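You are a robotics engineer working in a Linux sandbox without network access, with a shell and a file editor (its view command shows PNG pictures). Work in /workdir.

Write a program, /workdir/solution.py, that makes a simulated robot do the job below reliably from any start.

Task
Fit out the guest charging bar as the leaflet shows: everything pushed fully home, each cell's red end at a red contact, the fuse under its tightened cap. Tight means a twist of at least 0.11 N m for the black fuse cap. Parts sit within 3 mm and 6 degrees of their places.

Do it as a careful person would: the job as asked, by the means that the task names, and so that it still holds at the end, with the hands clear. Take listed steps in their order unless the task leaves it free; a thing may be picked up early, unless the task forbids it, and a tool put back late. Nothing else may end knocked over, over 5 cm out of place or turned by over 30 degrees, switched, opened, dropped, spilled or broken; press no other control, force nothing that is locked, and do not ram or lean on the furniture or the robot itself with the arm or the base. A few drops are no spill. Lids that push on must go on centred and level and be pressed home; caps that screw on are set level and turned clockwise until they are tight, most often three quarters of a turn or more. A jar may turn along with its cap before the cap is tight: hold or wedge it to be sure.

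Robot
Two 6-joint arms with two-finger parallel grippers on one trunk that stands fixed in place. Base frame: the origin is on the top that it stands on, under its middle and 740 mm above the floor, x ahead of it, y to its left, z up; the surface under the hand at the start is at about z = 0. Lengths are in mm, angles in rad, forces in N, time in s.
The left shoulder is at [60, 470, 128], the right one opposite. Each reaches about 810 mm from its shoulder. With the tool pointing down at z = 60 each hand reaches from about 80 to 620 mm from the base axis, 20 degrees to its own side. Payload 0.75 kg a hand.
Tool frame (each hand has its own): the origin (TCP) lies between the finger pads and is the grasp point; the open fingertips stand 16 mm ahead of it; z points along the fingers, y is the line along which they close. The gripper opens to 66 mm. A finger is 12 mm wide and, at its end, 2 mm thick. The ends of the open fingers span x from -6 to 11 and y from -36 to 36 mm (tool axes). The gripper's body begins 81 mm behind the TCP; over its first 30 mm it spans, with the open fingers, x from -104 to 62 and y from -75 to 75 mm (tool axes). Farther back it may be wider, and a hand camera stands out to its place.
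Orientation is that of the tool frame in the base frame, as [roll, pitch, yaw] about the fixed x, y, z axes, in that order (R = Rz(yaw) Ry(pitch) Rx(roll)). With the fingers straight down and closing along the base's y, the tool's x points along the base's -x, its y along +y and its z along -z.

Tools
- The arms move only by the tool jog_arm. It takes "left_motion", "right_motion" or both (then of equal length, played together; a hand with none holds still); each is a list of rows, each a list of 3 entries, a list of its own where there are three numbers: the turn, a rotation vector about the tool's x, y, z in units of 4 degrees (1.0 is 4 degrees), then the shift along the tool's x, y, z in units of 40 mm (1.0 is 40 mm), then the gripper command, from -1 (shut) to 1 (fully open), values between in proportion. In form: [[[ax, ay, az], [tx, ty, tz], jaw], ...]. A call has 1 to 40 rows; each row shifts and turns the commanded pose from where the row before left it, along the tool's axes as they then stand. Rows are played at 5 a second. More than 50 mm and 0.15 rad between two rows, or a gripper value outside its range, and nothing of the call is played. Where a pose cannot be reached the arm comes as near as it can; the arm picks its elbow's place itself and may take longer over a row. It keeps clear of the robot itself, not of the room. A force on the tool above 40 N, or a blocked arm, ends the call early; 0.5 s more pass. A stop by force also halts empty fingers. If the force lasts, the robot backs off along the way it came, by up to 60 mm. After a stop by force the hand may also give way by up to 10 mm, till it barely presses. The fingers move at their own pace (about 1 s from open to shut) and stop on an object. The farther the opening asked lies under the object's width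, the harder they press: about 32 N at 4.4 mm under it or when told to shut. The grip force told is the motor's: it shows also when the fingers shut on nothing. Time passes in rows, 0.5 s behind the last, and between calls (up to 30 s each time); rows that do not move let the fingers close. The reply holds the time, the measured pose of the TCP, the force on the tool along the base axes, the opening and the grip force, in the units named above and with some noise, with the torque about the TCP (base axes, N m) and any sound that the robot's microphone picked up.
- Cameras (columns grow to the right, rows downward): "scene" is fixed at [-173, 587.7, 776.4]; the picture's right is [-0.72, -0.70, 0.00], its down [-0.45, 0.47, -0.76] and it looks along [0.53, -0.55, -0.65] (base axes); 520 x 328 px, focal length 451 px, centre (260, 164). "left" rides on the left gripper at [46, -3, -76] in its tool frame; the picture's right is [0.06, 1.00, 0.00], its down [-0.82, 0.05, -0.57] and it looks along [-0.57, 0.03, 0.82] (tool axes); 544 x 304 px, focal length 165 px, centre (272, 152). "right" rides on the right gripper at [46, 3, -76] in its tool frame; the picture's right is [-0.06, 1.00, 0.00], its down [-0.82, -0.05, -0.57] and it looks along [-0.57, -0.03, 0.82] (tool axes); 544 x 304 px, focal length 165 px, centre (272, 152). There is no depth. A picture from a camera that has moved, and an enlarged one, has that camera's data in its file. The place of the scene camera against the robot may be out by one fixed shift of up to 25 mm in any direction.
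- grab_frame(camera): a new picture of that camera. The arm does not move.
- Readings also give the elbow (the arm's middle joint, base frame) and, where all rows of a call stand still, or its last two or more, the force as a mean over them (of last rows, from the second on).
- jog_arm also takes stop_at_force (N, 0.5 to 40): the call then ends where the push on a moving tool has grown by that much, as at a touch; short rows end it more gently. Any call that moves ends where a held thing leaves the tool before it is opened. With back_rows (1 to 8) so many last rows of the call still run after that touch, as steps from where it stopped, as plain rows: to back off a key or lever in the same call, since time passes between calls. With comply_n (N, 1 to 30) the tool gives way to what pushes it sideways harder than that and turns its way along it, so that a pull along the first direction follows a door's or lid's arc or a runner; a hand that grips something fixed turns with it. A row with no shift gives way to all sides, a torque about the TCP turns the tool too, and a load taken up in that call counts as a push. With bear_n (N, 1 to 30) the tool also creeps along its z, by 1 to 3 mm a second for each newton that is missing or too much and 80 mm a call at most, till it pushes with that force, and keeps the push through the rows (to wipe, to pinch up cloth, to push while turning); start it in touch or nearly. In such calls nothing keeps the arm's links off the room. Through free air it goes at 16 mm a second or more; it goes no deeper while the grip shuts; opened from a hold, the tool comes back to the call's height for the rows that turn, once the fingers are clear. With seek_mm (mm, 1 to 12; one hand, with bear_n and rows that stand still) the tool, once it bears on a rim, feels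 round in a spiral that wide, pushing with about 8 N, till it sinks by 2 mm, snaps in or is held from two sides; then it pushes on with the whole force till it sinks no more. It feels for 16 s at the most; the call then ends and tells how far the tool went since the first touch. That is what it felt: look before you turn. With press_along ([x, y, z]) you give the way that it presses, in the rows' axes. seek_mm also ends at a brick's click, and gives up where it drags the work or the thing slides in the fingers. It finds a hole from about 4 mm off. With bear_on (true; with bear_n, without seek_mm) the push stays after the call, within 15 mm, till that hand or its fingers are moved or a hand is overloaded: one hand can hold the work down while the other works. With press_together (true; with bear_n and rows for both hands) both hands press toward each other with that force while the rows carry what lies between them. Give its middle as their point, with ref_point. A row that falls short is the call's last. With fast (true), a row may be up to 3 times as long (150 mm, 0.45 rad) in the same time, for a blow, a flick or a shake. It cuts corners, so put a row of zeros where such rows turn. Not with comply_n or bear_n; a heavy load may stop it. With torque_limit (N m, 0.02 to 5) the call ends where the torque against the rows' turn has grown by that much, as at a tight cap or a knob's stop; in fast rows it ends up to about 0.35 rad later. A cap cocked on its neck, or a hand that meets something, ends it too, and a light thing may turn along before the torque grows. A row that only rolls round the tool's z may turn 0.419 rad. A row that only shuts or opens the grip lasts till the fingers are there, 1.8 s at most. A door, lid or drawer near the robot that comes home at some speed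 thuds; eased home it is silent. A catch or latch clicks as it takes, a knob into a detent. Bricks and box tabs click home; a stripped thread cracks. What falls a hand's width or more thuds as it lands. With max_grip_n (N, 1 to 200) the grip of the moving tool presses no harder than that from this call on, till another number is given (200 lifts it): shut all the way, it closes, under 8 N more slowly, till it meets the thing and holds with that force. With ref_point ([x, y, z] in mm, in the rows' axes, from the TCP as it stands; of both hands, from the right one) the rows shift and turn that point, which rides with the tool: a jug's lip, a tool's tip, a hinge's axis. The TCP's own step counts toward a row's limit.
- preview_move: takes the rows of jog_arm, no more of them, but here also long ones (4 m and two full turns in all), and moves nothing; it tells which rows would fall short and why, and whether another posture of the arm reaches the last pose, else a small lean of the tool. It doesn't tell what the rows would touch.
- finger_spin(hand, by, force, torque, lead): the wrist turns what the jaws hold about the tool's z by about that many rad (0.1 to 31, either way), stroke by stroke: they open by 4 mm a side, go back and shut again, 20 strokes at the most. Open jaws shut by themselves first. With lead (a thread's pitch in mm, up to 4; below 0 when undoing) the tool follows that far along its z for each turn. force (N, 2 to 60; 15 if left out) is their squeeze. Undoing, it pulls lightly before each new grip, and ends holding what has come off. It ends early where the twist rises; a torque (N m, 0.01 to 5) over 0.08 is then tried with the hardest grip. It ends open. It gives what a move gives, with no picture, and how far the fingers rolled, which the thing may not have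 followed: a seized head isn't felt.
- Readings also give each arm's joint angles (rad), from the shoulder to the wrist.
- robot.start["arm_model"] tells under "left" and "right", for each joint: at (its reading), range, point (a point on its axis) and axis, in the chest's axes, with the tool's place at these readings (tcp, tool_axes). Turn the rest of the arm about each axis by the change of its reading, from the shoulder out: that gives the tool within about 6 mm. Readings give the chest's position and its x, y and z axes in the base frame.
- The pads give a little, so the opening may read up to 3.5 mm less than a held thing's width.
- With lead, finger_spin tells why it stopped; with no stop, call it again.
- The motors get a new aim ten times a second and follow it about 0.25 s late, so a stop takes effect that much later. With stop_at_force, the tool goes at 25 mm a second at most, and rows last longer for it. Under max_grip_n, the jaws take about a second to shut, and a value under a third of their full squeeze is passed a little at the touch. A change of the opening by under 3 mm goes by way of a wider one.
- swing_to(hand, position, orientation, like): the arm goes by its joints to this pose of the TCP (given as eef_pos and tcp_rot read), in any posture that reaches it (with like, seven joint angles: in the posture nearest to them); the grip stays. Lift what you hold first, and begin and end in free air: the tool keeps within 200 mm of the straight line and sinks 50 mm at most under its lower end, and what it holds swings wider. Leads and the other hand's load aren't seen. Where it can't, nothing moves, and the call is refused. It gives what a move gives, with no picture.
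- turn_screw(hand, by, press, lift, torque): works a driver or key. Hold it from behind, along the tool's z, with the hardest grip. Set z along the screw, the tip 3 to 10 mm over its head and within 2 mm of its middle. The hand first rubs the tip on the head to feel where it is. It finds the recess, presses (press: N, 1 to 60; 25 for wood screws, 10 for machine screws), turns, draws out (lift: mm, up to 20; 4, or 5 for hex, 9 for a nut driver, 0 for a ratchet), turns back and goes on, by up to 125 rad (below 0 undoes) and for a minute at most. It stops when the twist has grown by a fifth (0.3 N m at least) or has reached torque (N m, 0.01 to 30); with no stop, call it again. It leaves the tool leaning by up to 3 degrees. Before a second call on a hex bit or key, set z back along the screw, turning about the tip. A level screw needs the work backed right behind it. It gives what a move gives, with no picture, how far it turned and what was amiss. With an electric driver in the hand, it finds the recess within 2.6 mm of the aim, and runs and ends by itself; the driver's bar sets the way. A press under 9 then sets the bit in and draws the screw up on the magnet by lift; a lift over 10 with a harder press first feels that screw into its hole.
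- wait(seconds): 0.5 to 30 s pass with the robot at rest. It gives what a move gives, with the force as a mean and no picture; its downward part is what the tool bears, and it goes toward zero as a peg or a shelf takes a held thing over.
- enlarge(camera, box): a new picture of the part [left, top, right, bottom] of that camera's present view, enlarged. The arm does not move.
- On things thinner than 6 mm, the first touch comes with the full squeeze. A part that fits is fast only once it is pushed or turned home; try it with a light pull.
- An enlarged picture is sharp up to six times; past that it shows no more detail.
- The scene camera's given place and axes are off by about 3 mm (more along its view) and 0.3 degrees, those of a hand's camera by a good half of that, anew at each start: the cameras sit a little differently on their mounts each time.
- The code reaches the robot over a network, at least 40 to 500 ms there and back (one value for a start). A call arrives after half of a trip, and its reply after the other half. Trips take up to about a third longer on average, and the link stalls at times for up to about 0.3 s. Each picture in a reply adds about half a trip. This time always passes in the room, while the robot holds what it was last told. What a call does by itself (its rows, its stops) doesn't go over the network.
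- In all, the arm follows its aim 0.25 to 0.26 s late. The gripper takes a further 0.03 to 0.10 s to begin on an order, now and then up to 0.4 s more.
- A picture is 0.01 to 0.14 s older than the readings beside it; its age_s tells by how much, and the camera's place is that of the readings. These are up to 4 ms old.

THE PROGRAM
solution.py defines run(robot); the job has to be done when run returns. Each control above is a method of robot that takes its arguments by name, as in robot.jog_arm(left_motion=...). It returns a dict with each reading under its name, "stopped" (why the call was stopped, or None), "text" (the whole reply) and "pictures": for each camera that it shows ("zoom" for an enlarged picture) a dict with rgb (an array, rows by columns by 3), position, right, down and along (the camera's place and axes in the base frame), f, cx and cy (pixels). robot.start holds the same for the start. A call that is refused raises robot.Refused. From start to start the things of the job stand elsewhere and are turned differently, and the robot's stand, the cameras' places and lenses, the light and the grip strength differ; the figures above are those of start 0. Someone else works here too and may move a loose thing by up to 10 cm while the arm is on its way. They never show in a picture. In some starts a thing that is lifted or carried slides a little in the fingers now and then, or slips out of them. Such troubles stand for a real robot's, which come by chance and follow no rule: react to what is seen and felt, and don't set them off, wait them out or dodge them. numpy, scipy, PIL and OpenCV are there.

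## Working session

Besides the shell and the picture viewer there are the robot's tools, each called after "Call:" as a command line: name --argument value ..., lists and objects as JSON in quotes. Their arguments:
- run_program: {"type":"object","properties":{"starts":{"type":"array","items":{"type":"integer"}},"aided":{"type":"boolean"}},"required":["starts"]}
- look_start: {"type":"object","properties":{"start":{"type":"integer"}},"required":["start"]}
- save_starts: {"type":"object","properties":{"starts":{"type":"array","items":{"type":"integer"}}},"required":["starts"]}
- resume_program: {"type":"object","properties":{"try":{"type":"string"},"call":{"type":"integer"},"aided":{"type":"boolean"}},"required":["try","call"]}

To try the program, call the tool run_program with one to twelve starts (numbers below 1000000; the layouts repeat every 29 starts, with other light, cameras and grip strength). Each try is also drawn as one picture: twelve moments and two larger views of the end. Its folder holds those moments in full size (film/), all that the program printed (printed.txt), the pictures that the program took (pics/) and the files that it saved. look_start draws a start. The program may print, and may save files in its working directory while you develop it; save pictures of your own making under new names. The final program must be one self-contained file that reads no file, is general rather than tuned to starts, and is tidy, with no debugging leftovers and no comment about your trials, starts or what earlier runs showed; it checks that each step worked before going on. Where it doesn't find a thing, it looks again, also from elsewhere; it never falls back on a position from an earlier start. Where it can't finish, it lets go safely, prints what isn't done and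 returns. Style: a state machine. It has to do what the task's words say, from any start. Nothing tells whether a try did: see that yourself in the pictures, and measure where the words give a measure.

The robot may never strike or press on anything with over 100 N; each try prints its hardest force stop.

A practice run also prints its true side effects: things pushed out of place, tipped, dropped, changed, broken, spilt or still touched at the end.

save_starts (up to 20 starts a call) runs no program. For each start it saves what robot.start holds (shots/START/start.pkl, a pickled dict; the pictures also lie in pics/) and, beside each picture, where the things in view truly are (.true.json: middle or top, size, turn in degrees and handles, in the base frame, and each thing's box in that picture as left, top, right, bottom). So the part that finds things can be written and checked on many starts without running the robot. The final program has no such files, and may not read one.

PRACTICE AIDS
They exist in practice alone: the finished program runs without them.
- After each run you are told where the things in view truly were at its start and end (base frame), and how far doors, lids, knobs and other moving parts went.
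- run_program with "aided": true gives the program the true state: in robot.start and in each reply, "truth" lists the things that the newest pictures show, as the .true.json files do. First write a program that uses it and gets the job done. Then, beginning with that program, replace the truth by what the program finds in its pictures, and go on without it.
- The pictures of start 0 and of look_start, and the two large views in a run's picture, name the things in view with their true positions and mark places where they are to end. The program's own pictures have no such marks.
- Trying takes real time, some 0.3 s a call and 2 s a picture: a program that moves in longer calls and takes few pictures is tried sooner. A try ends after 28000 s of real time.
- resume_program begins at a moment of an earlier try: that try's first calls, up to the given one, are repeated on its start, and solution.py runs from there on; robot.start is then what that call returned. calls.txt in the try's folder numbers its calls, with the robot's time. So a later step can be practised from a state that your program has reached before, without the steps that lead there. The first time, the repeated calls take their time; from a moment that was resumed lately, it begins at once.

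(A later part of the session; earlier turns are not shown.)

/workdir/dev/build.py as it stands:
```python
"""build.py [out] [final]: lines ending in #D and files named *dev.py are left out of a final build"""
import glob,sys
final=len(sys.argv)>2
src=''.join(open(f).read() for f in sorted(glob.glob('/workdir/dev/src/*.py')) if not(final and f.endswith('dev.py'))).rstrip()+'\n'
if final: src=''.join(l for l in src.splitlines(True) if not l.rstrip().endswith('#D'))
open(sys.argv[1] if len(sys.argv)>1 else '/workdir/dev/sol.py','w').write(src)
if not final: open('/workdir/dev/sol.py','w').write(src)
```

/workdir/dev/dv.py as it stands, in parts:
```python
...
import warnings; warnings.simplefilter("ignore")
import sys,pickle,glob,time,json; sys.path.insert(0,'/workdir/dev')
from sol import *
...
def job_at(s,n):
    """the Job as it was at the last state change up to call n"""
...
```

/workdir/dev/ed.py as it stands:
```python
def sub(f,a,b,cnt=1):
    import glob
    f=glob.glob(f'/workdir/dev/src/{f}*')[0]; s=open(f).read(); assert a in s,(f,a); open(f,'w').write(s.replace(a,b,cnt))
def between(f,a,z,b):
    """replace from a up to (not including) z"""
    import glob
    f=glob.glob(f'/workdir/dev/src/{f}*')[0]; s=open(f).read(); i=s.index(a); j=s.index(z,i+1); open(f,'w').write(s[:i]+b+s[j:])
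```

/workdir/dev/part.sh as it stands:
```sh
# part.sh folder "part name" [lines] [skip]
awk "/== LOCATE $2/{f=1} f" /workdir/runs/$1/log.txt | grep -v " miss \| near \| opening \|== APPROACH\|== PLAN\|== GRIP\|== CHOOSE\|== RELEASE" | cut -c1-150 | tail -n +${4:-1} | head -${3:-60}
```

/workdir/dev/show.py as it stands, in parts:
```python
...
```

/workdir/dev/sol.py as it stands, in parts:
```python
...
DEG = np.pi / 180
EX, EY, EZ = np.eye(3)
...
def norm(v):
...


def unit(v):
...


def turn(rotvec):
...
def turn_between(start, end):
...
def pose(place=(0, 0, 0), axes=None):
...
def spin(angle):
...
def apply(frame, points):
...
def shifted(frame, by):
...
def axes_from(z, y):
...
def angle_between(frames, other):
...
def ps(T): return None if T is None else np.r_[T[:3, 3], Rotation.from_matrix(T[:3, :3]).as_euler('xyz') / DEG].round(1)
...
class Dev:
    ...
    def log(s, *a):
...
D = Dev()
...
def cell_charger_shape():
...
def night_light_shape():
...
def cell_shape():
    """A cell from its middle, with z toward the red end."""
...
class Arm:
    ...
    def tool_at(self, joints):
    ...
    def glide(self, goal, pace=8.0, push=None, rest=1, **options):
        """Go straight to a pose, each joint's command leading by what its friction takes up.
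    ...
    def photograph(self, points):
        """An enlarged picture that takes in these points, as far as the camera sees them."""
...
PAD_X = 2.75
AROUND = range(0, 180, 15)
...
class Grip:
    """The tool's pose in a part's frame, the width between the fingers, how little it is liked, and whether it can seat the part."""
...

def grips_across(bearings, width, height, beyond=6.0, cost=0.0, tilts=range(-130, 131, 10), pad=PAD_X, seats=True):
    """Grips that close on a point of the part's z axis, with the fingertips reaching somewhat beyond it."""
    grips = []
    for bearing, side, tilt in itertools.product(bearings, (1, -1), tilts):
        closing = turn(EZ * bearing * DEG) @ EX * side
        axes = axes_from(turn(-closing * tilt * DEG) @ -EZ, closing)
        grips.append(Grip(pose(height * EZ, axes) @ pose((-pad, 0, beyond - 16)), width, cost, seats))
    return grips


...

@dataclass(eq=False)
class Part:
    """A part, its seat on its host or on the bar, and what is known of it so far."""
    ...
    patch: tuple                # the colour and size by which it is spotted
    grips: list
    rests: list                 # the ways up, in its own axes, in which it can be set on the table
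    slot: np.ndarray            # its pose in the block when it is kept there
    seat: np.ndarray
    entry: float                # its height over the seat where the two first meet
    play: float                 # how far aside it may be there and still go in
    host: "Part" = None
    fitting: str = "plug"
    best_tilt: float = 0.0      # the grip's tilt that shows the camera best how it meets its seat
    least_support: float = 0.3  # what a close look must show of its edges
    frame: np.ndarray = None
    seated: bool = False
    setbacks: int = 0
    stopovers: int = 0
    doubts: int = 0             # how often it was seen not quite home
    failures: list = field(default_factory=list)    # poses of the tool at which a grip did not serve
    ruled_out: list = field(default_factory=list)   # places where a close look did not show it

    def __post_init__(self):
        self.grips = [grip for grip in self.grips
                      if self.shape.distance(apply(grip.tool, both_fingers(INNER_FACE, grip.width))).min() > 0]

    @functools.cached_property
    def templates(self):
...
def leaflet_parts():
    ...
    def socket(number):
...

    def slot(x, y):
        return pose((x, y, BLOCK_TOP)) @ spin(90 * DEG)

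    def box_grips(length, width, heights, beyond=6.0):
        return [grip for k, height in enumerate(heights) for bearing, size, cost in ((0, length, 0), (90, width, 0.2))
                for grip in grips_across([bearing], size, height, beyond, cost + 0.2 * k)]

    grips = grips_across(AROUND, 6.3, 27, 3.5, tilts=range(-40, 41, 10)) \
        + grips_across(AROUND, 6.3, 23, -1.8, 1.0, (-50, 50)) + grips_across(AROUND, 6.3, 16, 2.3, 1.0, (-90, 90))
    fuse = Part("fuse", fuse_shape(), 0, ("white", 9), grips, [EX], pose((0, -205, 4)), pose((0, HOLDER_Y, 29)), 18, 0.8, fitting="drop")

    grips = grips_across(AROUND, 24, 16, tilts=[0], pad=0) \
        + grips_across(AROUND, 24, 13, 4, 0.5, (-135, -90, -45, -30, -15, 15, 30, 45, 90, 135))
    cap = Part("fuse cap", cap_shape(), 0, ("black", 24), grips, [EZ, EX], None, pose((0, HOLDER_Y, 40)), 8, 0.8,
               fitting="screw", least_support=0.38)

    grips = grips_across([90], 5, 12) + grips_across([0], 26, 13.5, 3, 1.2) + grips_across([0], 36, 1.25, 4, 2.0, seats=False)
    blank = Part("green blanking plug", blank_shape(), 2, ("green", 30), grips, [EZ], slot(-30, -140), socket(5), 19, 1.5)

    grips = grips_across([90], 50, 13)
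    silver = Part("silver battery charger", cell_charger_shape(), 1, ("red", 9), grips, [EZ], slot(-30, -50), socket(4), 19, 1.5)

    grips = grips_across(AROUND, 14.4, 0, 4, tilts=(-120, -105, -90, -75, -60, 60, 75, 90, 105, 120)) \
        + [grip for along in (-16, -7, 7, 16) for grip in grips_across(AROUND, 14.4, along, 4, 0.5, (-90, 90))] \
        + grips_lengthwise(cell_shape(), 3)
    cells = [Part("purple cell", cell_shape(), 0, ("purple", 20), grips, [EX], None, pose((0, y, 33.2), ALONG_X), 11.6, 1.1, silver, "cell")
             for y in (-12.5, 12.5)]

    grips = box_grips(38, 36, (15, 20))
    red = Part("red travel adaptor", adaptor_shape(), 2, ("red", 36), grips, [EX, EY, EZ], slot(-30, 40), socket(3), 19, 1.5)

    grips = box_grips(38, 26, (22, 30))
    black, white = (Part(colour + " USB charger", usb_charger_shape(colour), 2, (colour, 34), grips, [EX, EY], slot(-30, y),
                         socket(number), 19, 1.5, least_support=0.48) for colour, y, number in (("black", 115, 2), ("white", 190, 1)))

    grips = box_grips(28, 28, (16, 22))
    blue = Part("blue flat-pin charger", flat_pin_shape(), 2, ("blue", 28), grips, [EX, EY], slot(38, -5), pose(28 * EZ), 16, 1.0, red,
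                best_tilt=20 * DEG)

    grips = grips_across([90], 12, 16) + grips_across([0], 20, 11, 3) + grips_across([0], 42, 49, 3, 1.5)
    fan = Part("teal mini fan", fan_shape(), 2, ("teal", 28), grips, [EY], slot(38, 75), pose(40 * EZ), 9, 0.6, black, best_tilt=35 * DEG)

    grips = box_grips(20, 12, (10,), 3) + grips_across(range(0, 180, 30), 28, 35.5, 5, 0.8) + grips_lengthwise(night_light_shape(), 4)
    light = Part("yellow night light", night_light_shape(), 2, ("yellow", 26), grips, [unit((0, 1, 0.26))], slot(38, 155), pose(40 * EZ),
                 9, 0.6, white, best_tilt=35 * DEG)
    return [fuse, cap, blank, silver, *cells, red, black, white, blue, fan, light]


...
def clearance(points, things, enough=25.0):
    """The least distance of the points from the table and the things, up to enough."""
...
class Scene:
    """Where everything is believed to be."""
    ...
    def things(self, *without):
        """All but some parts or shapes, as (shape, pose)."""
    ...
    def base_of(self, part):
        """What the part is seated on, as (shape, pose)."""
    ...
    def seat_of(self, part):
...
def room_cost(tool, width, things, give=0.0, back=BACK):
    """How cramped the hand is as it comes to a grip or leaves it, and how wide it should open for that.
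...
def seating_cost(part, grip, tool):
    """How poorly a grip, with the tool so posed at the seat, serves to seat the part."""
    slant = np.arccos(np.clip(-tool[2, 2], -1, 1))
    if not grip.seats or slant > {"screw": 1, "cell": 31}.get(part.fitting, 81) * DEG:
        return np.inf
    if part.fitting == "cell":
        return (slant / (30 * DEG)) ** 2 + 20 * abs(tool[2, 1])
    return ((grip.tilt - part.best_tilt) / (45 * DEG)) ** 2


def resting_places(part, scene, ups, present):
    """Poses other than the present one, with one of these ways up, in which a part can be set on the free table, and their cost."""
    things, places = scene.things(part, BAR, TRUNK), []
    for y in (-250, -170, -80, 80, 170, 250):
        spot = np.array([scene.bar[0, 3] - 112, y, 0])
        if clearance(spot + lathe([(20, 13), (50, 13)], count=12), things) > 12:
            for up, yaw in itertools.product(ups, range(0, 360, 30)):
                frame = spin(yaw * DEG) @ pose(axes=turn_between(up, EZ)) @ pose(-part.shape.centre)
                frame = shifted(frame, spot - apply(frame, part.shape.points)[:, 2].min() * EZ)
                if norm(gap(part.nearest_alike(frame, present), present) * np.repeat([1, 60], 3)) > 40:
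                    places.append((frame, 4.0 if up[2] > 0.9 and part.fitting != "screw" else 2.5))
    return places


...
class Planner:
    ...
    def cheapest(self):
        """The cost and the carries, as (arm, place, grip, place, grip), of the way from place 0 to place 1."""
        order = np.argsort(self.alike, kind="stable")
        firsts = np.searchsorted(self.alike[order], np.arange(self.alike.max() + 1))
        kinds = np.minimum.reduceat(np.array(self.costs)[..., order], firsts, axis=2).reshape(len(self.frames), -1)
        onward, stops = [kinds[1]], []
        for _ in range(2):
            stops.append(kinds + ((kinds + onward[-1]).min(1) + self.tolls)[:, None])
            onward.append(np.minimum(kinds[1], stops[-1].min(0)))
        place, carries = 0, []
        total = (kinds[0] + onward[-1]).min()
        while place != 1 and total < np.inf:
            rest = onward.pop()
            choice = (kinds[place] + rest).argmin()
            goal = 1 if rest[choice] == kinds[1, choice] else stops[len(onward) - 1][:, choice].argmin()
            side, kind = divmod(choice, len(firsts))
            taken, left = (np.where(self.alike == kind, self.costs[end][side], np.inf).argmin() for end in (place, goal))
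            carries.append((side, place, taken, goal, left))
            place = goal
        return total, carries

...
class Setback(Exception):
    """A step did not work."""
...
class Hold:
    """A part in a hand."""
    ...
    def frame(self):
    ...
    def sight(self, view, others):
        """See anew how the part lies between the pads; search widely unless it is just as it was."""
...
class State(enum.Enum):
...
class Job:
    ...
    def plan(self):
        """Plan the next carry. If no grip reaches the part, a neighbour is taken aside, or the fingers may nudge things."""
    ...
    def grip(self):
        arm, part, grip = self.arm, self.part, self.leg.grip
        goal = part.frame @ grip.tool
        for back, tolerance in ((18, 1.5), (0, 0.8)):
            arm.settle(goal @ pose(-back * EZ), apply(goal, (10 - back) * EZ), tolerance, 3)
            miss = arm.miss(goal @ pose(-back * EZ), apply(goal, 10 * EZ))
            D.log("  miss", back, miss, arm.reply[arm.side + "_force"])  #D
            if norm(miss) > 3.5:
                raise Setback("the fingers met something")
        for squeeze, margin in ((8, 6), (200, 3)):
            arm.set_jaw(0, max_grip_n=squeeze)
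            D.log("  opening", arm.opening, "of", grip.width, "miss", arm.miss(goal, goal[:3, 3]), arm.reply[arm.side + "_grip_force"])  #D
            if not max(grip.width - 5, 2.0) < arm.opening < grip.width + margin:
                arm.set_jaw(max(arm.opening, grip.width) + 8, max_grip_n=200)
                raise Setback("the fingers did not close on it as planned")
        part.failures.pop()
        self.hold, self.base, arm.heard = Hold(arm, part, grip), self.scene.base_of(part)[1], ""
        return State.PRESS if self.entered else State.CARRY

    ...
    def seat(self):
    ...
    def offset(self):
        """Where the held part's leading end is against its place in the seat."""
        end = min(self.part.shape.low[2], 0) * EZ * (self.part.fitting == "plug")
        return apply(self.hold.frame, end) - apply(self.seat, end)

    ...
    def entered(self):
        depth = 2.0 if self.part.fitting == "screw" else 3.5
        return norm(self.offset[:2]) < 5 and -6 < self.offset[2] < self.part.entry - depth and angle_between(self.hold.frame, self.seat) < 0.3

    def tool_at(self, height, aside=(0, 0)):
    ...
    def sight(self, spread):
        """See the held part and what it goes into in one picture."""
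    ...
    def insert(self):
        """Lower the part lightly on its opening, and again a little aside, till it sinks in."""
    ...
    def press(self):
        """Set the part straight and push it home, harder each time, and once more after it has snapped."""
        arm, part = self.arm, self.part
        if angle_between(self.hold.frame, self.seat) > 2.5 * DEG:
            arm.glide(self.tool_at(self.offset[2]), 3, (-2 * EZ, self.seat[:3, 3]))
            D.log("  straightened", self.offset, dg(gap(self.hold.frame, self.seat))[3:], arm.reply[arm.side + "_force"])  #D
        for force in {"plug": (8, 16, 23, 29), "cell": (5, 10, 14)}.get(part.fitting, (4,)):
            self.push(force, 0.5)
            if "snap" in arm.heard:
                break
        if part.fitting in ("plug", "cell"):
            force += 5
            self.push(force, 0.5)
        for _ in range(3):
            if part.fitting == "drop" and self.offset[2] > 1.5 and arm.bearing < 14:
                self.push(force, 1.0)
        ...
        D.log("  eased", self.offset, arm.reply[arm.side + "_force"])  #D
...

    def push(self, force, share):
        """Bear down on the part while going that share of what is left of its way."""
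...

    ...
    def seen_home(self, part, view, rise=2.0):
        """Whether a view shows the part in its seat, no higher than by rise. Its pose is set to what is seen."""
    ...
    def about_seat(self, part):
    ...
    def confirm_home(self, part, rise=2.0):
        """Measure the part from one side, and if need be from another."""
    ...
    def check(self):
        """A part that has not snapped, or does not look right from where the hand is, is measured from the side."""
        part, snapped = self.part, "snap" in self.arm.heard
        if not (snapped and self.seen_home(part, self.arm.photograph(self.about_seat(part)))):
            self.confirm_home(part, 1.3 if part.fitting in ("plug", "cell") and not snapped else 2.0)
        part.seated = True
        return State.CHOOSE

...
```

```bash
cd /workdir/dev; python3 - <<'E'
import sys; sys.path.insert(0,'/workdir/dev')
from ed import *
between('60',"def grips_across(","@dataclass(eq=False)\nclass Part",'''def grips_across(bearings, width, height, beyond=6.0, cost=0.0, tilts=range(-130, 131, 10), pad=PAD_X, seats=True, aside=(0, 0)):
    """Grips that close square to the part's z on a point at that height, with the fingertips reaching somewhat beyond it."""
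    grips = []
    for bearing, side, tilt in itertools.product(bearings, (1, -1), tilts):
        closing = turn(EZ * bearing * DEG) @ EX * side
        axes = axes_from(turn(-closing * tilt * DEG) @ -EZ, closing)
        grips.append(Grip(pose((*aside, height), axes) @ pose((-pad, 0, beyond - 16)), width, cost, seats))
    return grips


def grips_lengthwise(low, high, beyond, cost=2.0, bearings=range(0, 360, 15)):
    """Grips that close along the part's z, to get it out of a narrow place."""
    return [Grip(pose((low + high) / 2 * EZ, axes_from(turn(EZ * bearing * DEG) @ EX, side * EZ)) @ pose((-PAD_X, 0, beyond - 16)),
                 high - low, cost) for bearing in bearings for side in (1, -1)]


@dataclass(eq=False)
class Fitting:
    """How a part goes into its seat."""
    depth: float    # how far past their first meeting it is surely in
    forces: tuple   # the pushes that are tried, in N
    slant: float    # how far the hand may lean, in degrees
    snaps: bool


PLUG, USB = Fitting(3.5, (8, 16, 23, 29), 81, True), Fitting(2.2, (8, 13, 18), 81, True)
CLIP, DROP, SCREW = Fitting(3.5, (5, 10, 14), 31, True), Fitting(3.5, (4,), 81, False), Fitting(2.0, (4,), 1, False)


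''')
sub('60','    fitting: str = "plug"\n','    fitting: Fitting = PLUG\n')
sub('60',"    failures: list =",'    sounds: str = ""            # what was heard as it was seated\n    failures: list =')
sub('60','fitting="drop"','fitting=DROP'); sub('60','fitting="screw"','fitting=SCREW'); sub('60','silver, "cell")','silver, CLIP)')
sub('60',"grips_lengthwise(cell_shape(), 3)","grips_lengthwise(-25.25, 25.25, 3)")
sub('60',"grips_lengthwise(night_light_shape(), 4)","grips_lengthwise(-9, 50, 4)")
sub('60',"9, 0.6, black, best_tilt=35 * DEG)","9, 0.6, black, USB, 35 * DEG)")
sub('60',"9, 0.6, white, best_tilt=35 * DEG)","9, 0.6, white, USB, 35 * DEG)")
sub('60',"""    grips = grips_across([90], 50, 13)
    silver = Part("silver battery charger", cell_charger_shape(), 1, ("red", 9), grips, [EZ], slot(-30, -50), socket(4), 19, 1.5)
""","""    grips = grips_across([90], 50, 13) + grips_across([0], 62, 15, 3, 4.0) + beside_pins(24, -10) \\
        + [grip for x in (-17.25, 17.25) for grip in grips_across([90], 45.2, 29, 3, 3.0, (-20, 0, 20), seats=False, aside=(x, 0))] \\
        + [grip for x in (-18, 18) for grip in grips_across([90], 50, 15, 3, 2.0, range(-120, 121, 30), seats=False, aside=(x, 0))]
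    silver = Part("silver battery charger", cell_charger_shape(), 1, ("red", 9), grips, [EZ, EX, -EX], slot(-30, -50), socket(4), 19, 1.5)
""")
sub('60',"    grips = grips_across(AROUND, 6.3, 27,","""    def beside_pins(height, beyond=-5):
        return grips_lengthwise(0, height, beyond, 4.0, (75, 90, 105, -75, -90, -105))

    grips = grips_across(AROUND, 6.3, 27,""")
sub('60',"box_grips(38, 36, (15, 20))","box_grips(38, 36, (15, 20)) + beside_pins(28)")
sub('60',"box_grips(38, 26, (22, 30))","box_grips(38, 26, (22, 30)) + beside_pins(40)")
sub('60',"box_grips(28, 28, (16, 22))","box_grips(28, 28, (16, 22)) + beside_pins(30)")
sub('60',"(-135, -90, -45, -30, -15, 15, 30, 45, 90, 135))","(-135, -90, -45, -30, -15, 15, 30, 45, 90, 135)) + grips_lengthwise(0, 26, 2, 4.0)")
sub('60',"grips_across(AROUND, 6.3, 27, 3.5, tilts=range(-40, 41, 10)) \\","grips_across(AROUND, 6.3, 27, 3.5, tilts=range(-40, 41, 10)) + grips_lengthwise(0, 32, 2.3, 4.0) \\")
sub('70','''slant > {"screw": 1, "cell": 31}.get(part.fitting, 81) * DEG''','slant > part.fitting.slant * DEG')
sub('70','part.fitting == "cell"','part.fitting is CLIP'); sub('70','part.fitting != "screw"','part.fitting is not SCREW')
sub('80','(self.part.fitting == "plug")','(self.part.fitting is not CLIP)')
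sub('80','''        depth = 2.0 if self.part.fitting == "screw" else 3.5
        return norm(self.offset[:2]) < 5 and -6 < self.offset[2] < self.part.entry - depth and angle_between(self.hold.frame, self.seat) < 0.3
''','''        return norm(self.offset[:2]) < 5 and -6 < self.offset[2] < self.part.entry - self.part.fitting.depth \\
            and angle_between(self.hold.frame, self.seat) < 0.3

    @property
    def snapped(self):
        return self.arm.heard.rfind("snap") > self.arm.heard.rfind("pop")
''')
sub('80','''        self.hold, self.base, arm.heard = Hold(arm, part, grip), self.scene.base_of(part)[1], ""
''','''        self.hold, self.base = Hold(arm, part, grip), self.scene.base_of(part)[1]
        arm.heard = part.sounds if self.entered else ""
''')
between('80','        for force in {"plug"','    def push(','''        for force in part.fitting.forces[1 if self.snapped and part.doubts else 0:]:
            self.push(force, 0.5)
            if self.snapped or not self.entered:
                break
        if self.snapped and self.entered:
            force = min(force + 5, 18)
            self.push(force, 0.5)
        for _ in range(3):
            if part.fitting is DROP and self.offset[2] > 1.5 and arm.bearing < 14:
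                self.push(force, 1.0)
        self.ease(force)
        if part.fitting.snaps and not self.snapped:
            self.sight(2.0)
            if not self.entered:
                raise Setback("it has slid off its seat")
        return State.TIGHTEN if part.fitting is SCREW else State.RELEASE

    def ease(self, force):
        """Take most of that push off. A USB plug leans with the hand, so the hand comes back over its port."""
        arm = self.arm
        drift = (arm.tool - self.tool_at(0))[:3, 3] * (1, 1, 0) * (self.part.fitting is USB and self.entered)
        arm.glide(shifted(arm.tool, -drift), 3, (-np.clip(force - arm.bearing + 5, 1, force) * EZ, self.seat[:3, 3]))
        D.log("  eased", drift, self.offset, arm.reply[arm.side + "_force"])  #D

''')
sub('80','''        part, snapped = self.part, "snap" in self.arm.heard
        if not (snapped and self.seen_home(part, self.arm.photograph(self.about_seat(part)))):
            self.confirm_home(part, 1.3 if part.fitting in ("plug", "cell") and not snapped else 2.0)
''','''        part, snapped = self.part, self.snapped
        part.sounds = self.arm.heard
        if not (snapped and self.seen_home(part, self.arm.photograph(self.about_seat(part)))):
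            self.confirm_home(part, 1.3 if part.fitting.snaps and not snapped else 2.0)
''')
E
grep -n 'fitting' src/*.py | grep '"' ; python3 build.py; cat t_plan.py; cat why.py; python3 -c "
from dv import *
for p in Scene().parts: print(p.name,len(p.grips),p.shape.low,p.shape.high,sorted({g.width for g in p.grips}))"
```

```text
src/60_scene.py:143:    fuse = Part("fuse", fuse_shape(), 0, ("white", 9), grips, [EX], pose((0, -205, 4)), pose((0, HOLDER_Y, 29)), 18, 0.8, fitting=DROP)
src/65_find.py:117:            outside = clearance(body, things) if part.fitting == "plug" else 0
"""t_plan.py runs... : plan every part of the surveyed scene, hop by hop, with routes"""
from t_find import *
def scene_of(s):
    f=f'/tmp/sc_{os.path.basename(rundir(s))}.pkl'; J,V=survey_views(s)
    if not os.path.exists(f):
        J.rig.survey=lambda shift:V; J.surveys=0; J.survey(); D.job=J; pickle.dump(D.world(),open(f,'wb'))
    restore(J,pickle.load(open(f,'rb'))); return J
def put(arm,T,op): arm.read=forward(arm.shoulder,arm.joints_for(T)); arm.reply={arm.side+'_gripper_width':op}
def plan_all(J,s):
    sc=J.scene; line=f'{s}:'; t=time.time()
    for p in sc.loose:
        line+=f' |{p.name.replace("fuse ","")[:4]}'; J.part=p
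        for hop in range(7):
            try:
                if J.plan() is State.LOCATE: line+=f' ASIDE {J.part.name[:4]}'; J.plan()
            except Setback as e: line+=' NOPLAN'; break
            q,L=J.part,J.leg; T=q.frame@L.grip.tool; c,op=room_cost(T,L.grip.width,sc.things(q),4)
            put(L.arm,pose((300,L.arm.sign*200,250),DOWN),op); r1=route_to(L.arm,T@pose(-BACK*EZ),sc.things())
            put(L.arm,shifted(T,LIFT*EZ),L.grip.width); G=shifted(L.goal,(q.entry+HOVER if L.seats else LIFT)*EZ)@L.grip.tool
            r2=route_to(L.arm,G,sc.things(q),apply(inv(L.grip.tool),q.shape.hull))
            c2=room_cost(L.goal@L.grip.tool,L.grip.width,sc.things(q),4)[0]
            if c>1.5 or c2>1.5 or not L.seats or hop or L.grip.cost>1: line+=f' {"" if any(L.grip is g for g in q.grips) else "V%.1f"%L.grip.cost}w{L.grip.width:.0f}t{L.grip.tilt/DEG:.0f}c{c:.1f}'+(f'/{c2:.1f}' if c2>1.5 else '')
            line+=('' if r1 else ' NOROUTE1')+('' if r2 else ' NOROUTE2')
            q.frame=shifted(L.goal,(1,1,0)); q.stopovers+=1; J.part=p
            if L.seats: break
        p.frame,p.seated=sc.seat_of(p),True
    print(re.sub(r' \|\w+ ?(?= \||$)','',line),f'{time.time()-t:.0f}s',flush=True)
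import re
if __name__=='__main__':
    for s in sys.argv[1:]: plan_all(scene_of(s),s)
"""why.py run partindex [call] : why grips fail"""
from t_plan import *
s=sys.argv[1]; k=int(sys.argv[2]); J=job_at(s,int(sys.argv[3])) if sys.argv[3:] else scene_of(s); sc=J.scene; p=sc.parts[k]
for q in sc.parts[:k]: q.frame,q.seated=sc.seat_of(q),True
th=sc.things(p); names={BAR:'bar',BLOCK:'block',LEAFLET:'leaf',TRUNK:'trunk',**{q.shape:q.name[:5] for q in sc.parts}}
def worst(P): return min([(round(float(P[:,2].min()),1),'table')]+[(round(clearance(P+0,[t],30),1) if clearance(P,[t],30)<P[:,2].min() else 99,names.get(t[0],'clut')) for t in th])
print(s,p.name,ps(p.frame),'bar',sc.bar[:2,3],'block',sc.block[:2,3],'leaf',[l[:2,3].round() for l in sc.leaflets],len(p.grips),sorted({g.width for g in p.grips})); R=[]
for g in p.grips:
    T=p.frame@g.tool; sl=np.arccos(-T[2,2])/DEG
    if sl>75: continue
    rc=min(float(reach_cost(a,T[None],LIFT)[0]) for a in J.rig.arms); op=min(g.width+6,66)
    b=worst(apply(T,np.vstack([BODY_POINTS,BODY_POINTS[::3]-BACK*EZ]))); f=worst(apply(T,both_fingers(FINGER_POINTS,op)))
    R.append((min(b[0]-5,f[0])-(30 if rc==np.inf else 0),f'w{g.width:.0f} t{g.tilt/DEG:.0f} slant {sl:.0f} reach {rc:.1f} body {b} fing {f} toolx {T[:3,0].round(1)}'))
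for r in sorted(R)[::-1][:5]: print('  ',r[1])
fuse 360 [-3.1 -3.1  0. ] [ 3.1  3.1 32. ] [6.3, 32]
fuse cap 312 [-11.85 -11.85   0.  ] [11.85 11.85 26.  ] [24, 26]
green blanking plug 124 [-18. -18. -19.] [18. 18. 19.] [5, 26, 36]
silver battery charger 160 [-31. -25. -19.] [31.  25.  37.6] [24, 45.2, 50, 62]
purple cell 480 [ -7.18  -7.18 -24.9 ] [ 7.18  7.18 25.25] [14.4, 50.5]
purple cell 480 [ -7.18  -7.18 -24.9 ] [ 7.18  7.18 25.25] [14.4, 50.5]
red travel adaptor 228 [-19. -18. -19.] [19. 18. 28.] [28, 36, 38]
black USB charger 228 [-19. -13. -19.] [19. 13. 40.] [26, 38, 40]
white USB charger 228 [-19. -13. -19.] [19. 13. 40.] [26, 38, 40]
blue flat-pin charger 228 [-14. -14. -16.] [14. 14. 30.] [28, 30]
teal mini fan 142 [-21.  -6.  -9.] [21.   6.  70.2] [12, 20, 42]
yellow night light 414 [-14. -14.  -9.] [14. 14. 50.] [12, 20, 28, 59]
```

```bash
cd /workdir/runs; bash /workdir/dev/part.sh 023_start28 "silver" 200 | grep "located\|leg\|SETB" | head -20; grep -h HEARD 02[13]*/log.txt | sed 's/.*HEARD//' | sort | uniq -c
```

```text
[208 443s] located [ 350.1 -213. 23.4 -4. 0.6 96.1] [0.74 0.74 0.74] 1.00 moved [ 0.3 -0.3 -0.1 -0.1 -0.3 -0.7]
[208 443s] leg right w 50 tilt 30.31 tool [ 350.6 -215.3 46.4 175.6 29.3 -81.6] goal [ 163.2 -249.5 19.1 -4. 0.6 150. ] False
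[217 468s] SETBACK the fingers met something
[222 476s] located [ 351.1 -208.8 22.3 -11.8 0.2 89.9] [0.74 0.74 0.74] 1.00 moved [-0.2 3.7 -1. 0.9 -7.7 -6.3]
[222 476s] leg right w 50 tilt -0.00 tool [ 348.3 -211.4 45. 177.2 0.2 89.9] goal [ 164. -169.3 18.8 -9. 0. 120. ] False
[230 505s] SETBACK the fingers met something
[235 512s] located [ 350.1 -208.9 22.3 -11.8 0.1 90. ] [0.75 0.75 0.75] 1.00 moved [ 0.4 -0.4 0.1 0.1 -0.2 0.1]
[235 512s] leg right w 50 tilt -20.23 tool [ 347.6 -202.9 43.5 -176.5 -19.6 -94.2] goal [ 162.8 -170. 19. 0. 0. 120. ] False
[244 539s] SETBACK the fingers met something
[249 546s] located [ 352.9 -210.6 21.2 -17.8 -0.2 90.1] [0.74 0.74 0.74] 1.00 moved [ 2.6 -1. -1.2 0.2 -6.4 0.2]
[249 546s] leg right w 51 tilt 31.26 tool [ 349.5 -208.4 43.8 177.7 28.2 80.1] goal [ 162.8 -250. 19. 0. 0. 150. ] False
[259 575s] SETBACK the fingers met something
[264 582s] located [ 356.7 -219.2 19.1 -26.3 -2. 87.5] [0.71 0.71 0.71] 1.00 moved [ 4.2 -9.4 -2. 1.7 -8.2 -2.7]
[264 582s] leg right w 51 tilt -0.00 tool [ 350.2 -217. 40.9 -171.7 2. -92.5] goal [ 162.8 -250. 19. 0. 0. 90. ] False
[271 605s] SETBACK the fingers met something
[276 613s] located [ 356.9 -220.6 18.3 -26.2 -1.8 87.5] [0.72 0.72 0.72] 1.00 moved [-0.3 -0.6 -0. -0.1 -0.1 -0.1]
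[276 613s] leg right w 51 tilt -0.00 tool [ 350.2 -223.8 40. 171.8 -1.8 87.5] goal [ 162.8 -250. 19. 0. 0. 90. ] False
[283 634s] SETBACK the fingers met something
[288 642s] located [ 357.2 -219.5 18.4 -26.5 -2.2 87.7] [0.77 0.77 0.7 ] 1.00 moved [ 0.4 -0.2 0.1 0.3 -0.3 0.2]
[288 642s] leg right w 51 tilt -41.42 tool [ 352.6 -211.9 36.9 -165.8 -33.1 -112.3] goal [ 162.8 -250. 19. 0. 0. 120. ] False
      1  pop
    230  snap
```

```bash
cd /workdir/dev; python3 - <<'E'
import sys; sys.path.insert(0,'/workdir/dev')
from ed import *
sub('65','part.fitting == "plug"','part.fitting in (PLUG, USB)')
E
python3 build.py; cat > t_one.py <<'E'
from t_plan import *
s=sys.argv[1]
for n in sys.argv[2:]:
    J=job_at(s,int(n)); J.part.setbacks=0; J.part.failures=[]; p=J.part; t=time.time()
    try: st=J.plan()
    except Setback as e: print(n,e); continue
    if st is State.LOCATE: print('aside',J.part.name); continue
    L=J.leg; T=p.frame@L.grip.tool
    print(n,ps(p.frame),'w',L.grip.width,'tilt',round(L.grip.tilt/DEG),'cost',round(L.grip.cost,1),'room',room_cost(T,L.grip.width,J.scene.things(p),4),'goal',ps(L.goal),L.seats,round(time.time()-t,1))
E
python3 t_one.py 023_start28 208 222 249 264; python3 why.py 023_start28 3 208; python3 show.py 023_start28 3 1 208 210-214
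```

```text
208 [ 350.09 -213.03   23.38   -3.98    0.64   96.1 ] w 62 tilt 0 cost 4.0 room (np.float64(0.8), 66.0) goal [ 274.7  -168.76   40.      0.      0.     89.96] True 0.3
222 [ 351.13 -208.77   22.28  -11.79    0.2    89.86] w 62 tilt 0 cost 4.0 room (np.float64(0.8), 66.0) goal [ 274.7  -168.76   40.      0.      0.     89.96] True 0.3
249 [ 352.86 -210.62   21.25  -17.84   -0.19   90.13] w 62 tilt 0 cost 4.0 room (np.float64(0.8), 66.0) goal [ 274.7  -168.76   40.      0.      0.     89.96] True 0.3
264 [ 356.65 -219.23   19.11  -26.26   -2.03   87.51] w 62 tilt 10 cost 4.0 room (np.float64(0.8), 66.0) goal [ 274.7  -168.76   40.      0.      0.     89.96] True 0.2
023_start28 silver battery charger [ 350.09 -213.03   23.38   -3.98    0.64   96.1 ] bar [274.77 -80.76] block [422.69 -88.83] leaf [array([ 613., -111.]), array([ 619., -690.]), array([623., 528.])] 160 [24, 45.2, 50, 62]
   w62 t-0 slant 4 reach 0.0 body (30, 'bar') fing (11.9, 'block') toolx [1.  0.1 0.1]
   w62 t-0 slant 4 reach 0.0 body (30, 'bar') fing (11.9, 'block') toolx [-1.  -0.1 -0.1]
   w62 t10 slant 14 reach 0.0 body (30, 'bar') fing (11.4, 'block') toolx [-1.  -0.1 -0.2]
   w62 t-10 slant 14 reach 0.0 body (30, 'bar') fing (11.4, 'block') toolx [1.  0.1 0.2]
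   w62 t10 slant 6 reach 0.0 body (30, 'bar') fing (11.3, 'block') toolx [ 1.   0.1 -0.1]
4
```

View /tmp/m.jpg

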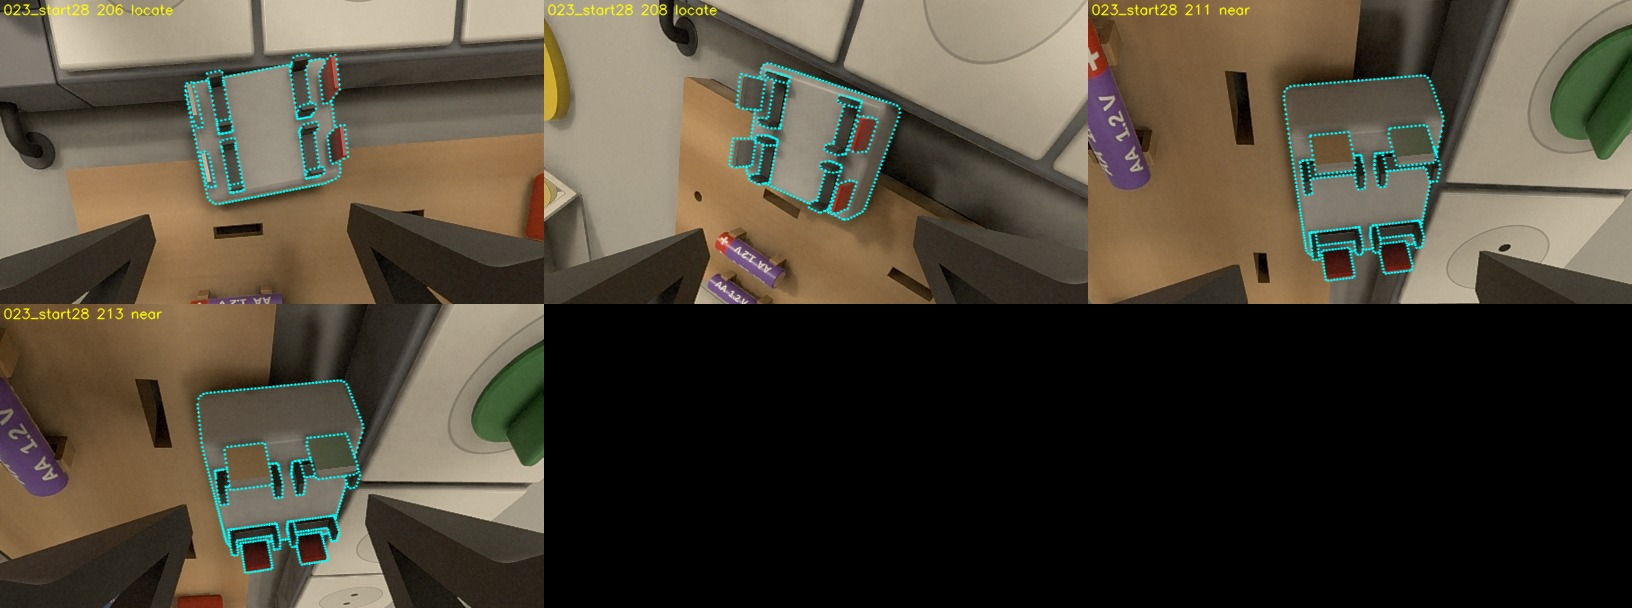

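```bash
cd /workdir/dev; cat > t_faces.py <<'E'
from t_plan import *
from scipy.spatial import ConvexHull
s=sys.argv[1]; rng=np.random.default_rng(int(sys.argv[2]))
def stable(p):
    P=p.shape.points; H=ConvexHull(P); com=p.shape.solids[0].points.mean(0) if p.folds else p.shape.centre; ups=[]
    for d in np.vstack([np.eye(3),-np.eye(3)]):
        d=unit(d+rng.normal(size=3)*.03)
        for _ in range(300):
            c=[unit(d+rng.normal(size=3)*.02) for _ in range(6)]+[d]; d=min(c,key=lambda u:((P-com)@u).max())
        if all(d@u<0.95 and (p.folds==1 or (d*(-1,-1,1))@u<.95) and (p.folds or abs(d[2]-u[2])>.2) for u in ups): ups.append(d)
    return [-d for d in ups]
for k in (0,1,2,3,4,6,7,9,10,11):
    J=job_at(s,45)
    for up in stable(J.scene.parts[k]):
        J=job_at(s,45); sc=J.scene; p=J.part=sc.parts[k]
        for q in sc.parts[:k]: q.frame,q.seated=sc.seat_of(q),True
        while True:
            T=spin(rng.uniform(0,6.3))@pose(axes=turn_between(up,EZ))@pose(-p.shape.centre); T=shifted(T,(rng.uniform(130,520),rng.uniform(-380,330),-apply(T,p.shape.points)[:,2].min()))
            if clearance(apply(T,p.shape.hull)*(1,1,0)+12*EZ,sc.things(p))>3 and clearance(apply(T,p.shape.centre)[None]*(1,1,0)+12*EZ,sc.things(p))>8: break
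        p.frame=T; line=f'{p.name[:8]:8} up {up.round(1)} at {T[:2,3].round()}:'; t=time.time()
        for hop in range(6):
            J.part=p
            try:
                if J.plan() is State.LOCATE: line+=f' ASIDE {J.part.name[:4]}'; J.plan()
            except Setback as e: line+=' NOPLAN'; break
            q,L=J.part,J.leg; line+=f' w{L.grip.width:.0f}t{L.grip.tilt/DEG:.0f}'+(' SEAT' if L.seats else f'>{L.goal[2,:3].round(1)}')
            q.frame=shifted(L.goal,(1,1,0)); q.stopovers+=1
            if L.seats: break
        print(' '.join(line.split()),f'{time.time()-t:.0f}s',flush=True)
E
python3 t_faces.py 023_start26 0 > /tmp/f0.txt 2>&1 & python3 t_faces.py 023_start42 1 > /tmp/f1.txt 2>&1; wait; cat /tmp/f0.txt; grep -v "SEAT" /tmp/f1.txt
```

```text
fuse up [-1. 0.1 0. ] at [ 180. -295.]: w6t-90>[-1. 0. 0.] w6t-50 SEAT 2s
fuse up [ 0. 0. -1.] at [154. 25.]: NOPLAN 2s
fuse up [ 0. -0. 1.] at [161. 302.]: w6t30 SEAT 0s
fuse cap up [-1. 0.1 0. ] at [ 498. -202.]: w24t90>[-1. 0.3 0. ] w24t-30>[-0. -0. 1.] w24t-0 SEAT 1s
fuse cap up [-0. 0. -1.] at [ 166. -291.]: w24t-135>[-0. 0. -1.] NOPLAN 1s
fuse cap up [0. 0. 1.] at [337. 317.]: w24t-0>[0. 0. 1.] w24t-0 SEAT 0s
green bl up [-1. -0.1 0. ] at [ 249. -233.]: w5t-40 SEAT 0s
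green bl up [-0.1 -1. -0. ] at [ 178. -226.]: w26t70 SEAT 0s
green bl up [ 0. -0.1 -1. ] at [ 157. -355.]: w36t-130>[ 0. -0.1 -1. ] NOPLAN 1s
green bl up [0. 0.7 0.7] at [ 143. -169.]: w26t-30 SEAT 0s
silver b up [-1. -0. 0.] at [166. 97.]: w50t-100>[-1. -0. 0.] w50t-30 SEAT 0s
silver b up [-0. -1. -0.] at [ 211. -214.]: w62t70>[ 0. -0. 1.] w50t-0 SEAT 0s
silver b up [ 0. -0. -1.] at [ 167. -312.]: w50t-130>[ 0. -0. -1.] w50t-130>[-1. -0. -0.] w50t-30 SEAT 1s
silver b up [ 1. 0. -0.] at [ 175. -130.]: w50t-20 SEAT 0s
silver b up [0. 1. 0.] at [ 188. -110.]: w62t-40 SEAT 0s
silver b up [-0. 0.7 0.8] at [150. -70.]: w50t-10 SEAT 0s
purple c up [-1. 0.1 -0. ] at [ 219. -233.]: w14t90 SEAT 0s
purple c up [-0. 0. -1.] at [134. 150.]: w14t-120 SEAT 0s
purple c up [ 0. -0. 1.] at [213. 42.]: w14t60 SEAT 0s
red trav up [-1. 0. -0.] at [ 295. -265.]: w36t100>[-1. -0. 0.] w36t-30 SEAT 0s
red trav up [ 0. -1. 0.] at [ 227. -293.]: w38t-90>[ 0. -1. 0.] w38t-40 SEAT 0s
red trav up [-0. 0. -1.] at [ 220. -322.]: w38t-130>[ 0. -1. -0.] w38t-50 SEAT 0s
black US up [-1. 0. 0.] at [ 169. -267.]: w26t-90>[-1. 0. 0.] w26t-40 SEAT 0s
black US up [-0. -1. 0.] at [186. 18.]: w38t-40 SEAT 0s
black US up [-0. -0. -1.] at [198. 15.]: w38t-120>[0. 1. 0.] w38t70 SEAT 0s
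blue fla up [-1. -0. -0.] at [143. 298.]: w28t50 SEAT 0s
blue fla up [ 0. -1. 0.] at [ 215. -274.]: w28t70 SEAT 0s
blue fla up [-0. -0. -1.] at [141. -28.]: w28t-130>[1. 0. 0.] w28t-90>[1. 0. 0.] w28t50 SEAT 1s
blue fla up [ 0. -0. 1.] at [ 481. -211.]: w28t20 SEAT 0s
teal min up [-1. -0. -0.1] at [196. -99.]: w12t90>[-1. -0. -0.1] w12t90>[-1. -0. -0.1] w12t50 SEAT 0s
teal min up [-0. -1. -0.] at [150. -6.]: w20t-90>[ 0. -1. 0.] w20t70 SEAT 0s
teal min up [ 0.1 0. -1. ] at [ 441. -215.]: w20t-120>[0. 1. 0.] w20t60 SEAT 0s
teal min up [0. 0. 1.] at [ 191. -367.]: w12t-30 SEAT 0s
yellow n up [-0.9 -0.2 -0.4] at [ 159. -278.]: w12t-130>[-0.8 0. -0.6] NOPLAN 1s
yellow n up [ 0.1 -0.9 -0.4] at [ 480. -220.]: w20t-80>[ 0. -1. 0.3] w28t50 SEAT 0s
yellow n up [-0.1 -0. -1. ] at [ 360. -266.]: w12t-130>[-0.8 0. -0.6] NOPLAN 1s
yellow n up [0. 0. 1.] at [ 199. -256.]: w28t50 SEAT 0s
fuse up [ 0. -0. -1.] at [457. 301.]: NOPLAN 2s
fuse cap up [-1. -0.1 -0. ] at [ 170. -305.]: w24t-90>[-1. -0. -0.] NOPLAN 2s
fuse cap up [-0. 0. -1.] at [ 424. -368.]: w24t-135>[-0. 0. -1.] NOPLAN 1s
green bl up [ 0. -0. -1.] at [213. 100.]: w36t-130>[ 0. -0. -1.] NOPLAN 1s
```

```bash
cd /workdir/dev; python3 - <<'E'
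import sys; sys.path.insert(0,'/workdir/dev')
from ed import *
sub('60',"grips_across(AROUND, 24, 13, 4, 0.5, (-135, -90, -45, -30, -15, 15, 30, 45, 90, 135))","grips_across(AROUND, 24, 13, 4, 0.5, (-150, -142, -90, -38, -30, -15, 15, 30, 38, 90, 142, 150))")
sub('60'," + grips_lengthwise(0, 26, 2, 4.0)","")
sub('60',"grips_across(AROUND, 24, 16, tilts=[0], pad=0)","grips_across(AROUND, 24, 16, tilts=[0], pad=0) + grips_lengthwise(0, 26, 2, 4.0)")
E
python3 build.py; sed -i 's/for k in (0,1,2,3,4,6,7,9,10,11):/for k in map(int,sys.argv[3:] or (0,1,2,3,4,6,7,9,10,11)):/' t_faces.py
(for s in 26 27 29 42; do python3 t_faces.py 023_start$s $s 0 1; done > /tmp/f0.txt 2>&1 &  for s in 31 33 36 37; do python3 t_faces.py 023_start$s $s 0 1; done > /tmp/f1.txt 2>&1; wait); cat /tmp/f0.txt /tmp/f1.txt | grep -v "^fuse up \[ *-*0\.[0-9]* -*0\.[0-9]* \|0\. 1\.\] at"
```

```text
fuse up [-1. 0.1 -0. ] at [ 192. -255.]: w6t-90>[-1. 0. 0.] w6t-50 SEAT 1s
fuse cap up [-1. 0.1 0. ] at [ 149. -102.]: w24t90>[-1. 0. 0.] w24t-38>[-0. 0. 1.] w24t-0 SEAT 1s
fuse cap up [-0. -0. -1.] at [190. 210.]: w24t142>[ 0.5 -0.9 -0. ] w24t-38>[ 0. -0. 1.] w24t-0 SEAT 1s
fuse up [-1. 0.1 -0. ] at [ 150. -375.]: w32t-180>[-1. 0.3 0. ] w6t-50 SEAT 1s
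fuse cap up [-1. -0.1 -0. ] at [230. 206.]: w24t-38>[ 0. -0. 1.] w24t-0 SEAT 0s
fuse cap up [-0. -0. -1.] at [ 346. -331.]: w24t150>[-0. -0. -1.] w24t142>[-0.9 -0.5 -0. ] w24t-38>[-0. -0. 1.] w24t-0 SEAT 2s
fuse up [-1. -0.1 -0. ] at [ 408. -306.]: w32t-180>[-1. -0. 0.] w6t-50 SEAT 1s
fuse cap up [-1. 0.1 -0. ] at [512. 239.]: w24t90>[-1. 0. 0.] w24t-38>[-0. -0. 1.] w24t-0 SEAT 1s
fuse cap up [ 0. 0. -1.] at [ 250. -361.]: w24t150>[ 0. 0. -1.] NOPLAN 3s
fuse up [-1. -0.1 0. ] at [212. 134.]: w32t-180>[-1. -0. 0.] w6t-50 SEAT 1s
fuse cap up [-1. 0.1 -0. ] at [275. 177.]: w24t-90>[-1. 0.3 0. ] w24t-38>[0. 0. 1.] w24t-0 SEAT 1s
fuse cap up [ 0. 0. -1.] at [231. 279.]: w24t142>[-0.5 0.9 -0. ] w24t-38>[-0. 0. 1.] w24t-0 SEAT 2s
fuse up [-1. 0.1 -0. ] at [ 371. -284.]: w6t90>[-1. 0. 0.] w6t-50 SEAT 1s
fuse cap up [-1. -0.1 -0. ] at [128. 110.]: w24t90>[-1. 0. 0.] w24t-38>[0. 0. 1.] w24t-0 SEAT 1s
fuse cap up [-0. 0. -1.] at [147. 263.]: w24t-150>[-0. 0. -1.] NOPLAN 3s
fuse up [-1. 0.1 -0. ] at [221. 214.]: w6t90>[-1. 0. 0.] w6t-50 SEAT 1s
fuse cap up [-1. -0.1 -0. ] at [ 131. -145.]: w24t90>[-1. 0. 0.] w24t-38>[-0. -0. 1.] w24t-0 SEAT 1s
fuse cap up [ 0. 0. -1.] at [263. 243.]: w24t-150>[ 0. 0. -1.] NOPLAN 3s
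fuse up [-1. -0.1 -0. ] at [ 216. -169.]: w6t90>[-1. 0. 0.] w6t-50 SEAT 1s
fuse cap up [-1. 0.1 -0. ] at [205. 67.]: w24t-90>[-1. 0. 0.] w24t-38>[-0. 0. 1.] w24t-0 SEAT 1s
fuse cap up [ 0. 0. -1.] at [343. -1.]: w24t-150>[ 0. 0. -1.] w24t142>[-0.7 0.7 -0. ] w24t-38>[ 0. -0. 1.] w24t-0 SEAT 4s
fuse up [-1. -0.1 0. ] at [183. 178.]: w6t90>[-1. 0. 0.] w6t-50 SEAT 1s
fuse cap up [-1. -0.1 -0. ] at [ 460. -367.]: w24t90>[-1. 0. 0.] w24t-38>[-0. -0. 1.] w24t-0 SEAT 1s
fuse cap up [-0. 0. -1.] at [458. 266.]: w24t-150>[-0. 0. -1.] NOPLAN 3s
```

```bash
cd /workdir/dev; python3 - <<'E'
import sys; sys.path.insert(0,'/workdir/dev')
from ed import *
sub('60',"grips_lengthwise(0, 32, 2.3, 4.0)","grips_lengthwise(0, 32, 2.3, 7.0)")
sub('70',"        for _ in range(2):\n            stops.append","        for _ in range(3):\n            stops.append")
E
python3 build.py; (for s in 29 31 33 37; do python3 t_faces.py 023_start$s $s 1; done | grep "\-1\.\] at" > /tmp/f0.txt 2>&1 ; python3 t_plan.py 023_start26 023_start27 023_start28 023_start29 023_start31 023_start33 >> /tmp/f0.txt 2>&1) & python3 t_plan.py 023_start36 023_start37 023_start38 023_start41 023_start42 023_start53 021_start14 021_start15 021_start16 021_start17 > /tmp/f1.txt 2>&1; wait; cat /tmp/f0.txt /tmp/f1.txt
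```

```text
fuse cap up [-0. 0. -1.] at [ 135. -184.]: w24t142>[ 1. 0.3 -0. ] w24t90>[1. 0.3 0. ] w24t-38>[-0. 0. 1.] w24t-0 SEAT 2s
fuse cap up [-0. -0. -1.] at [463. 227.]: w24t142>[ 0.7 0.7 -0. ] w24t-90>[0.7 0.7 0. ] w24t-38>[0. 0. 1.] w24t-0 SEAT 2s
fuse cap up [ 0. 0. -1.] at [166. 258.]: w24t142>[ 0.5 -0.9 -0. ] w24t90>[ 0.5 -0.9 0. ] w24t-38>[-0. 0. 1.] w24t-0 SEAT 2s
fuse cap up [-0. 0. -1.] at [463. -37.]: ASIDE teal w12t10>[-0.2 0. 1. ] w24t-150>[-0. 0. -1.] w24t142>[ 0.5 0.9 -0. ] w24t90>[0.5 0.9 0. ] w24t-38>[ 0. -0. 1.] w24t-0 SEAT 6s
023_start26: 1s
023_start27: |cap w24t-15c0.3 w24t-0c0.0 |blac w38t-70c1.9 w38t-40c0.0 |whit w38t90c0.0 w38t-40c0.0 2s
023_start28: |gree V2.6w26t-50c2.7 w5t-0c0.0 |silv w62t-0c0.8 |whit w38t100c0.4 w38t-40c0.0 3s
023_start29: |gree w36t50c0.0 w5t-0c0.0 |blac w26t-90c0.0 w26t-30c0.4 1s
023_start31: |silv w50t-0c1.7 |purp w50t-180c2.4 w14t90c0.2 |blac w38t90c0.0 w38t-40c0.0 2s
023_start33: |whit w38t90c0.0 w38t-40c0.0 1s
023_start36: |cap w24t-15c0.2 w24t-0c0.0 |purp w14t90c2.2 |yell V4.4w59t-48c0.8 w28t50c0.2 4s
023_start37: |blac w38t90c0.0 w38t-40c0.0/inf 1s
023_start38: |blac w38t-90c0.0 w38t-40c0.0 |blue w28t70c0.9 w28t50c0.2 2s
023_start41: |gree w26t70c1.8 |blac w38t-90c0.0 w38t-40c0.0 1s
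023_start42: |gree w26t-30c0.0 |whit w40t-180c0.0 w38t-40c0.0 1s
023_start53: |yell V3.0w59t90c0.6 w28t80c0.6 3s
021_start14: 1s
021_start15: |purp w14t90c0.0 w14t90c0.2 2s
021_start16: |blue w28t-60c0.2 w28t50c0.2 1s
021_start17: |whit w38t-110c2.4 w38t-40c0.0 |blue w28t-80c0.0 w28t50c0.2 1s
```

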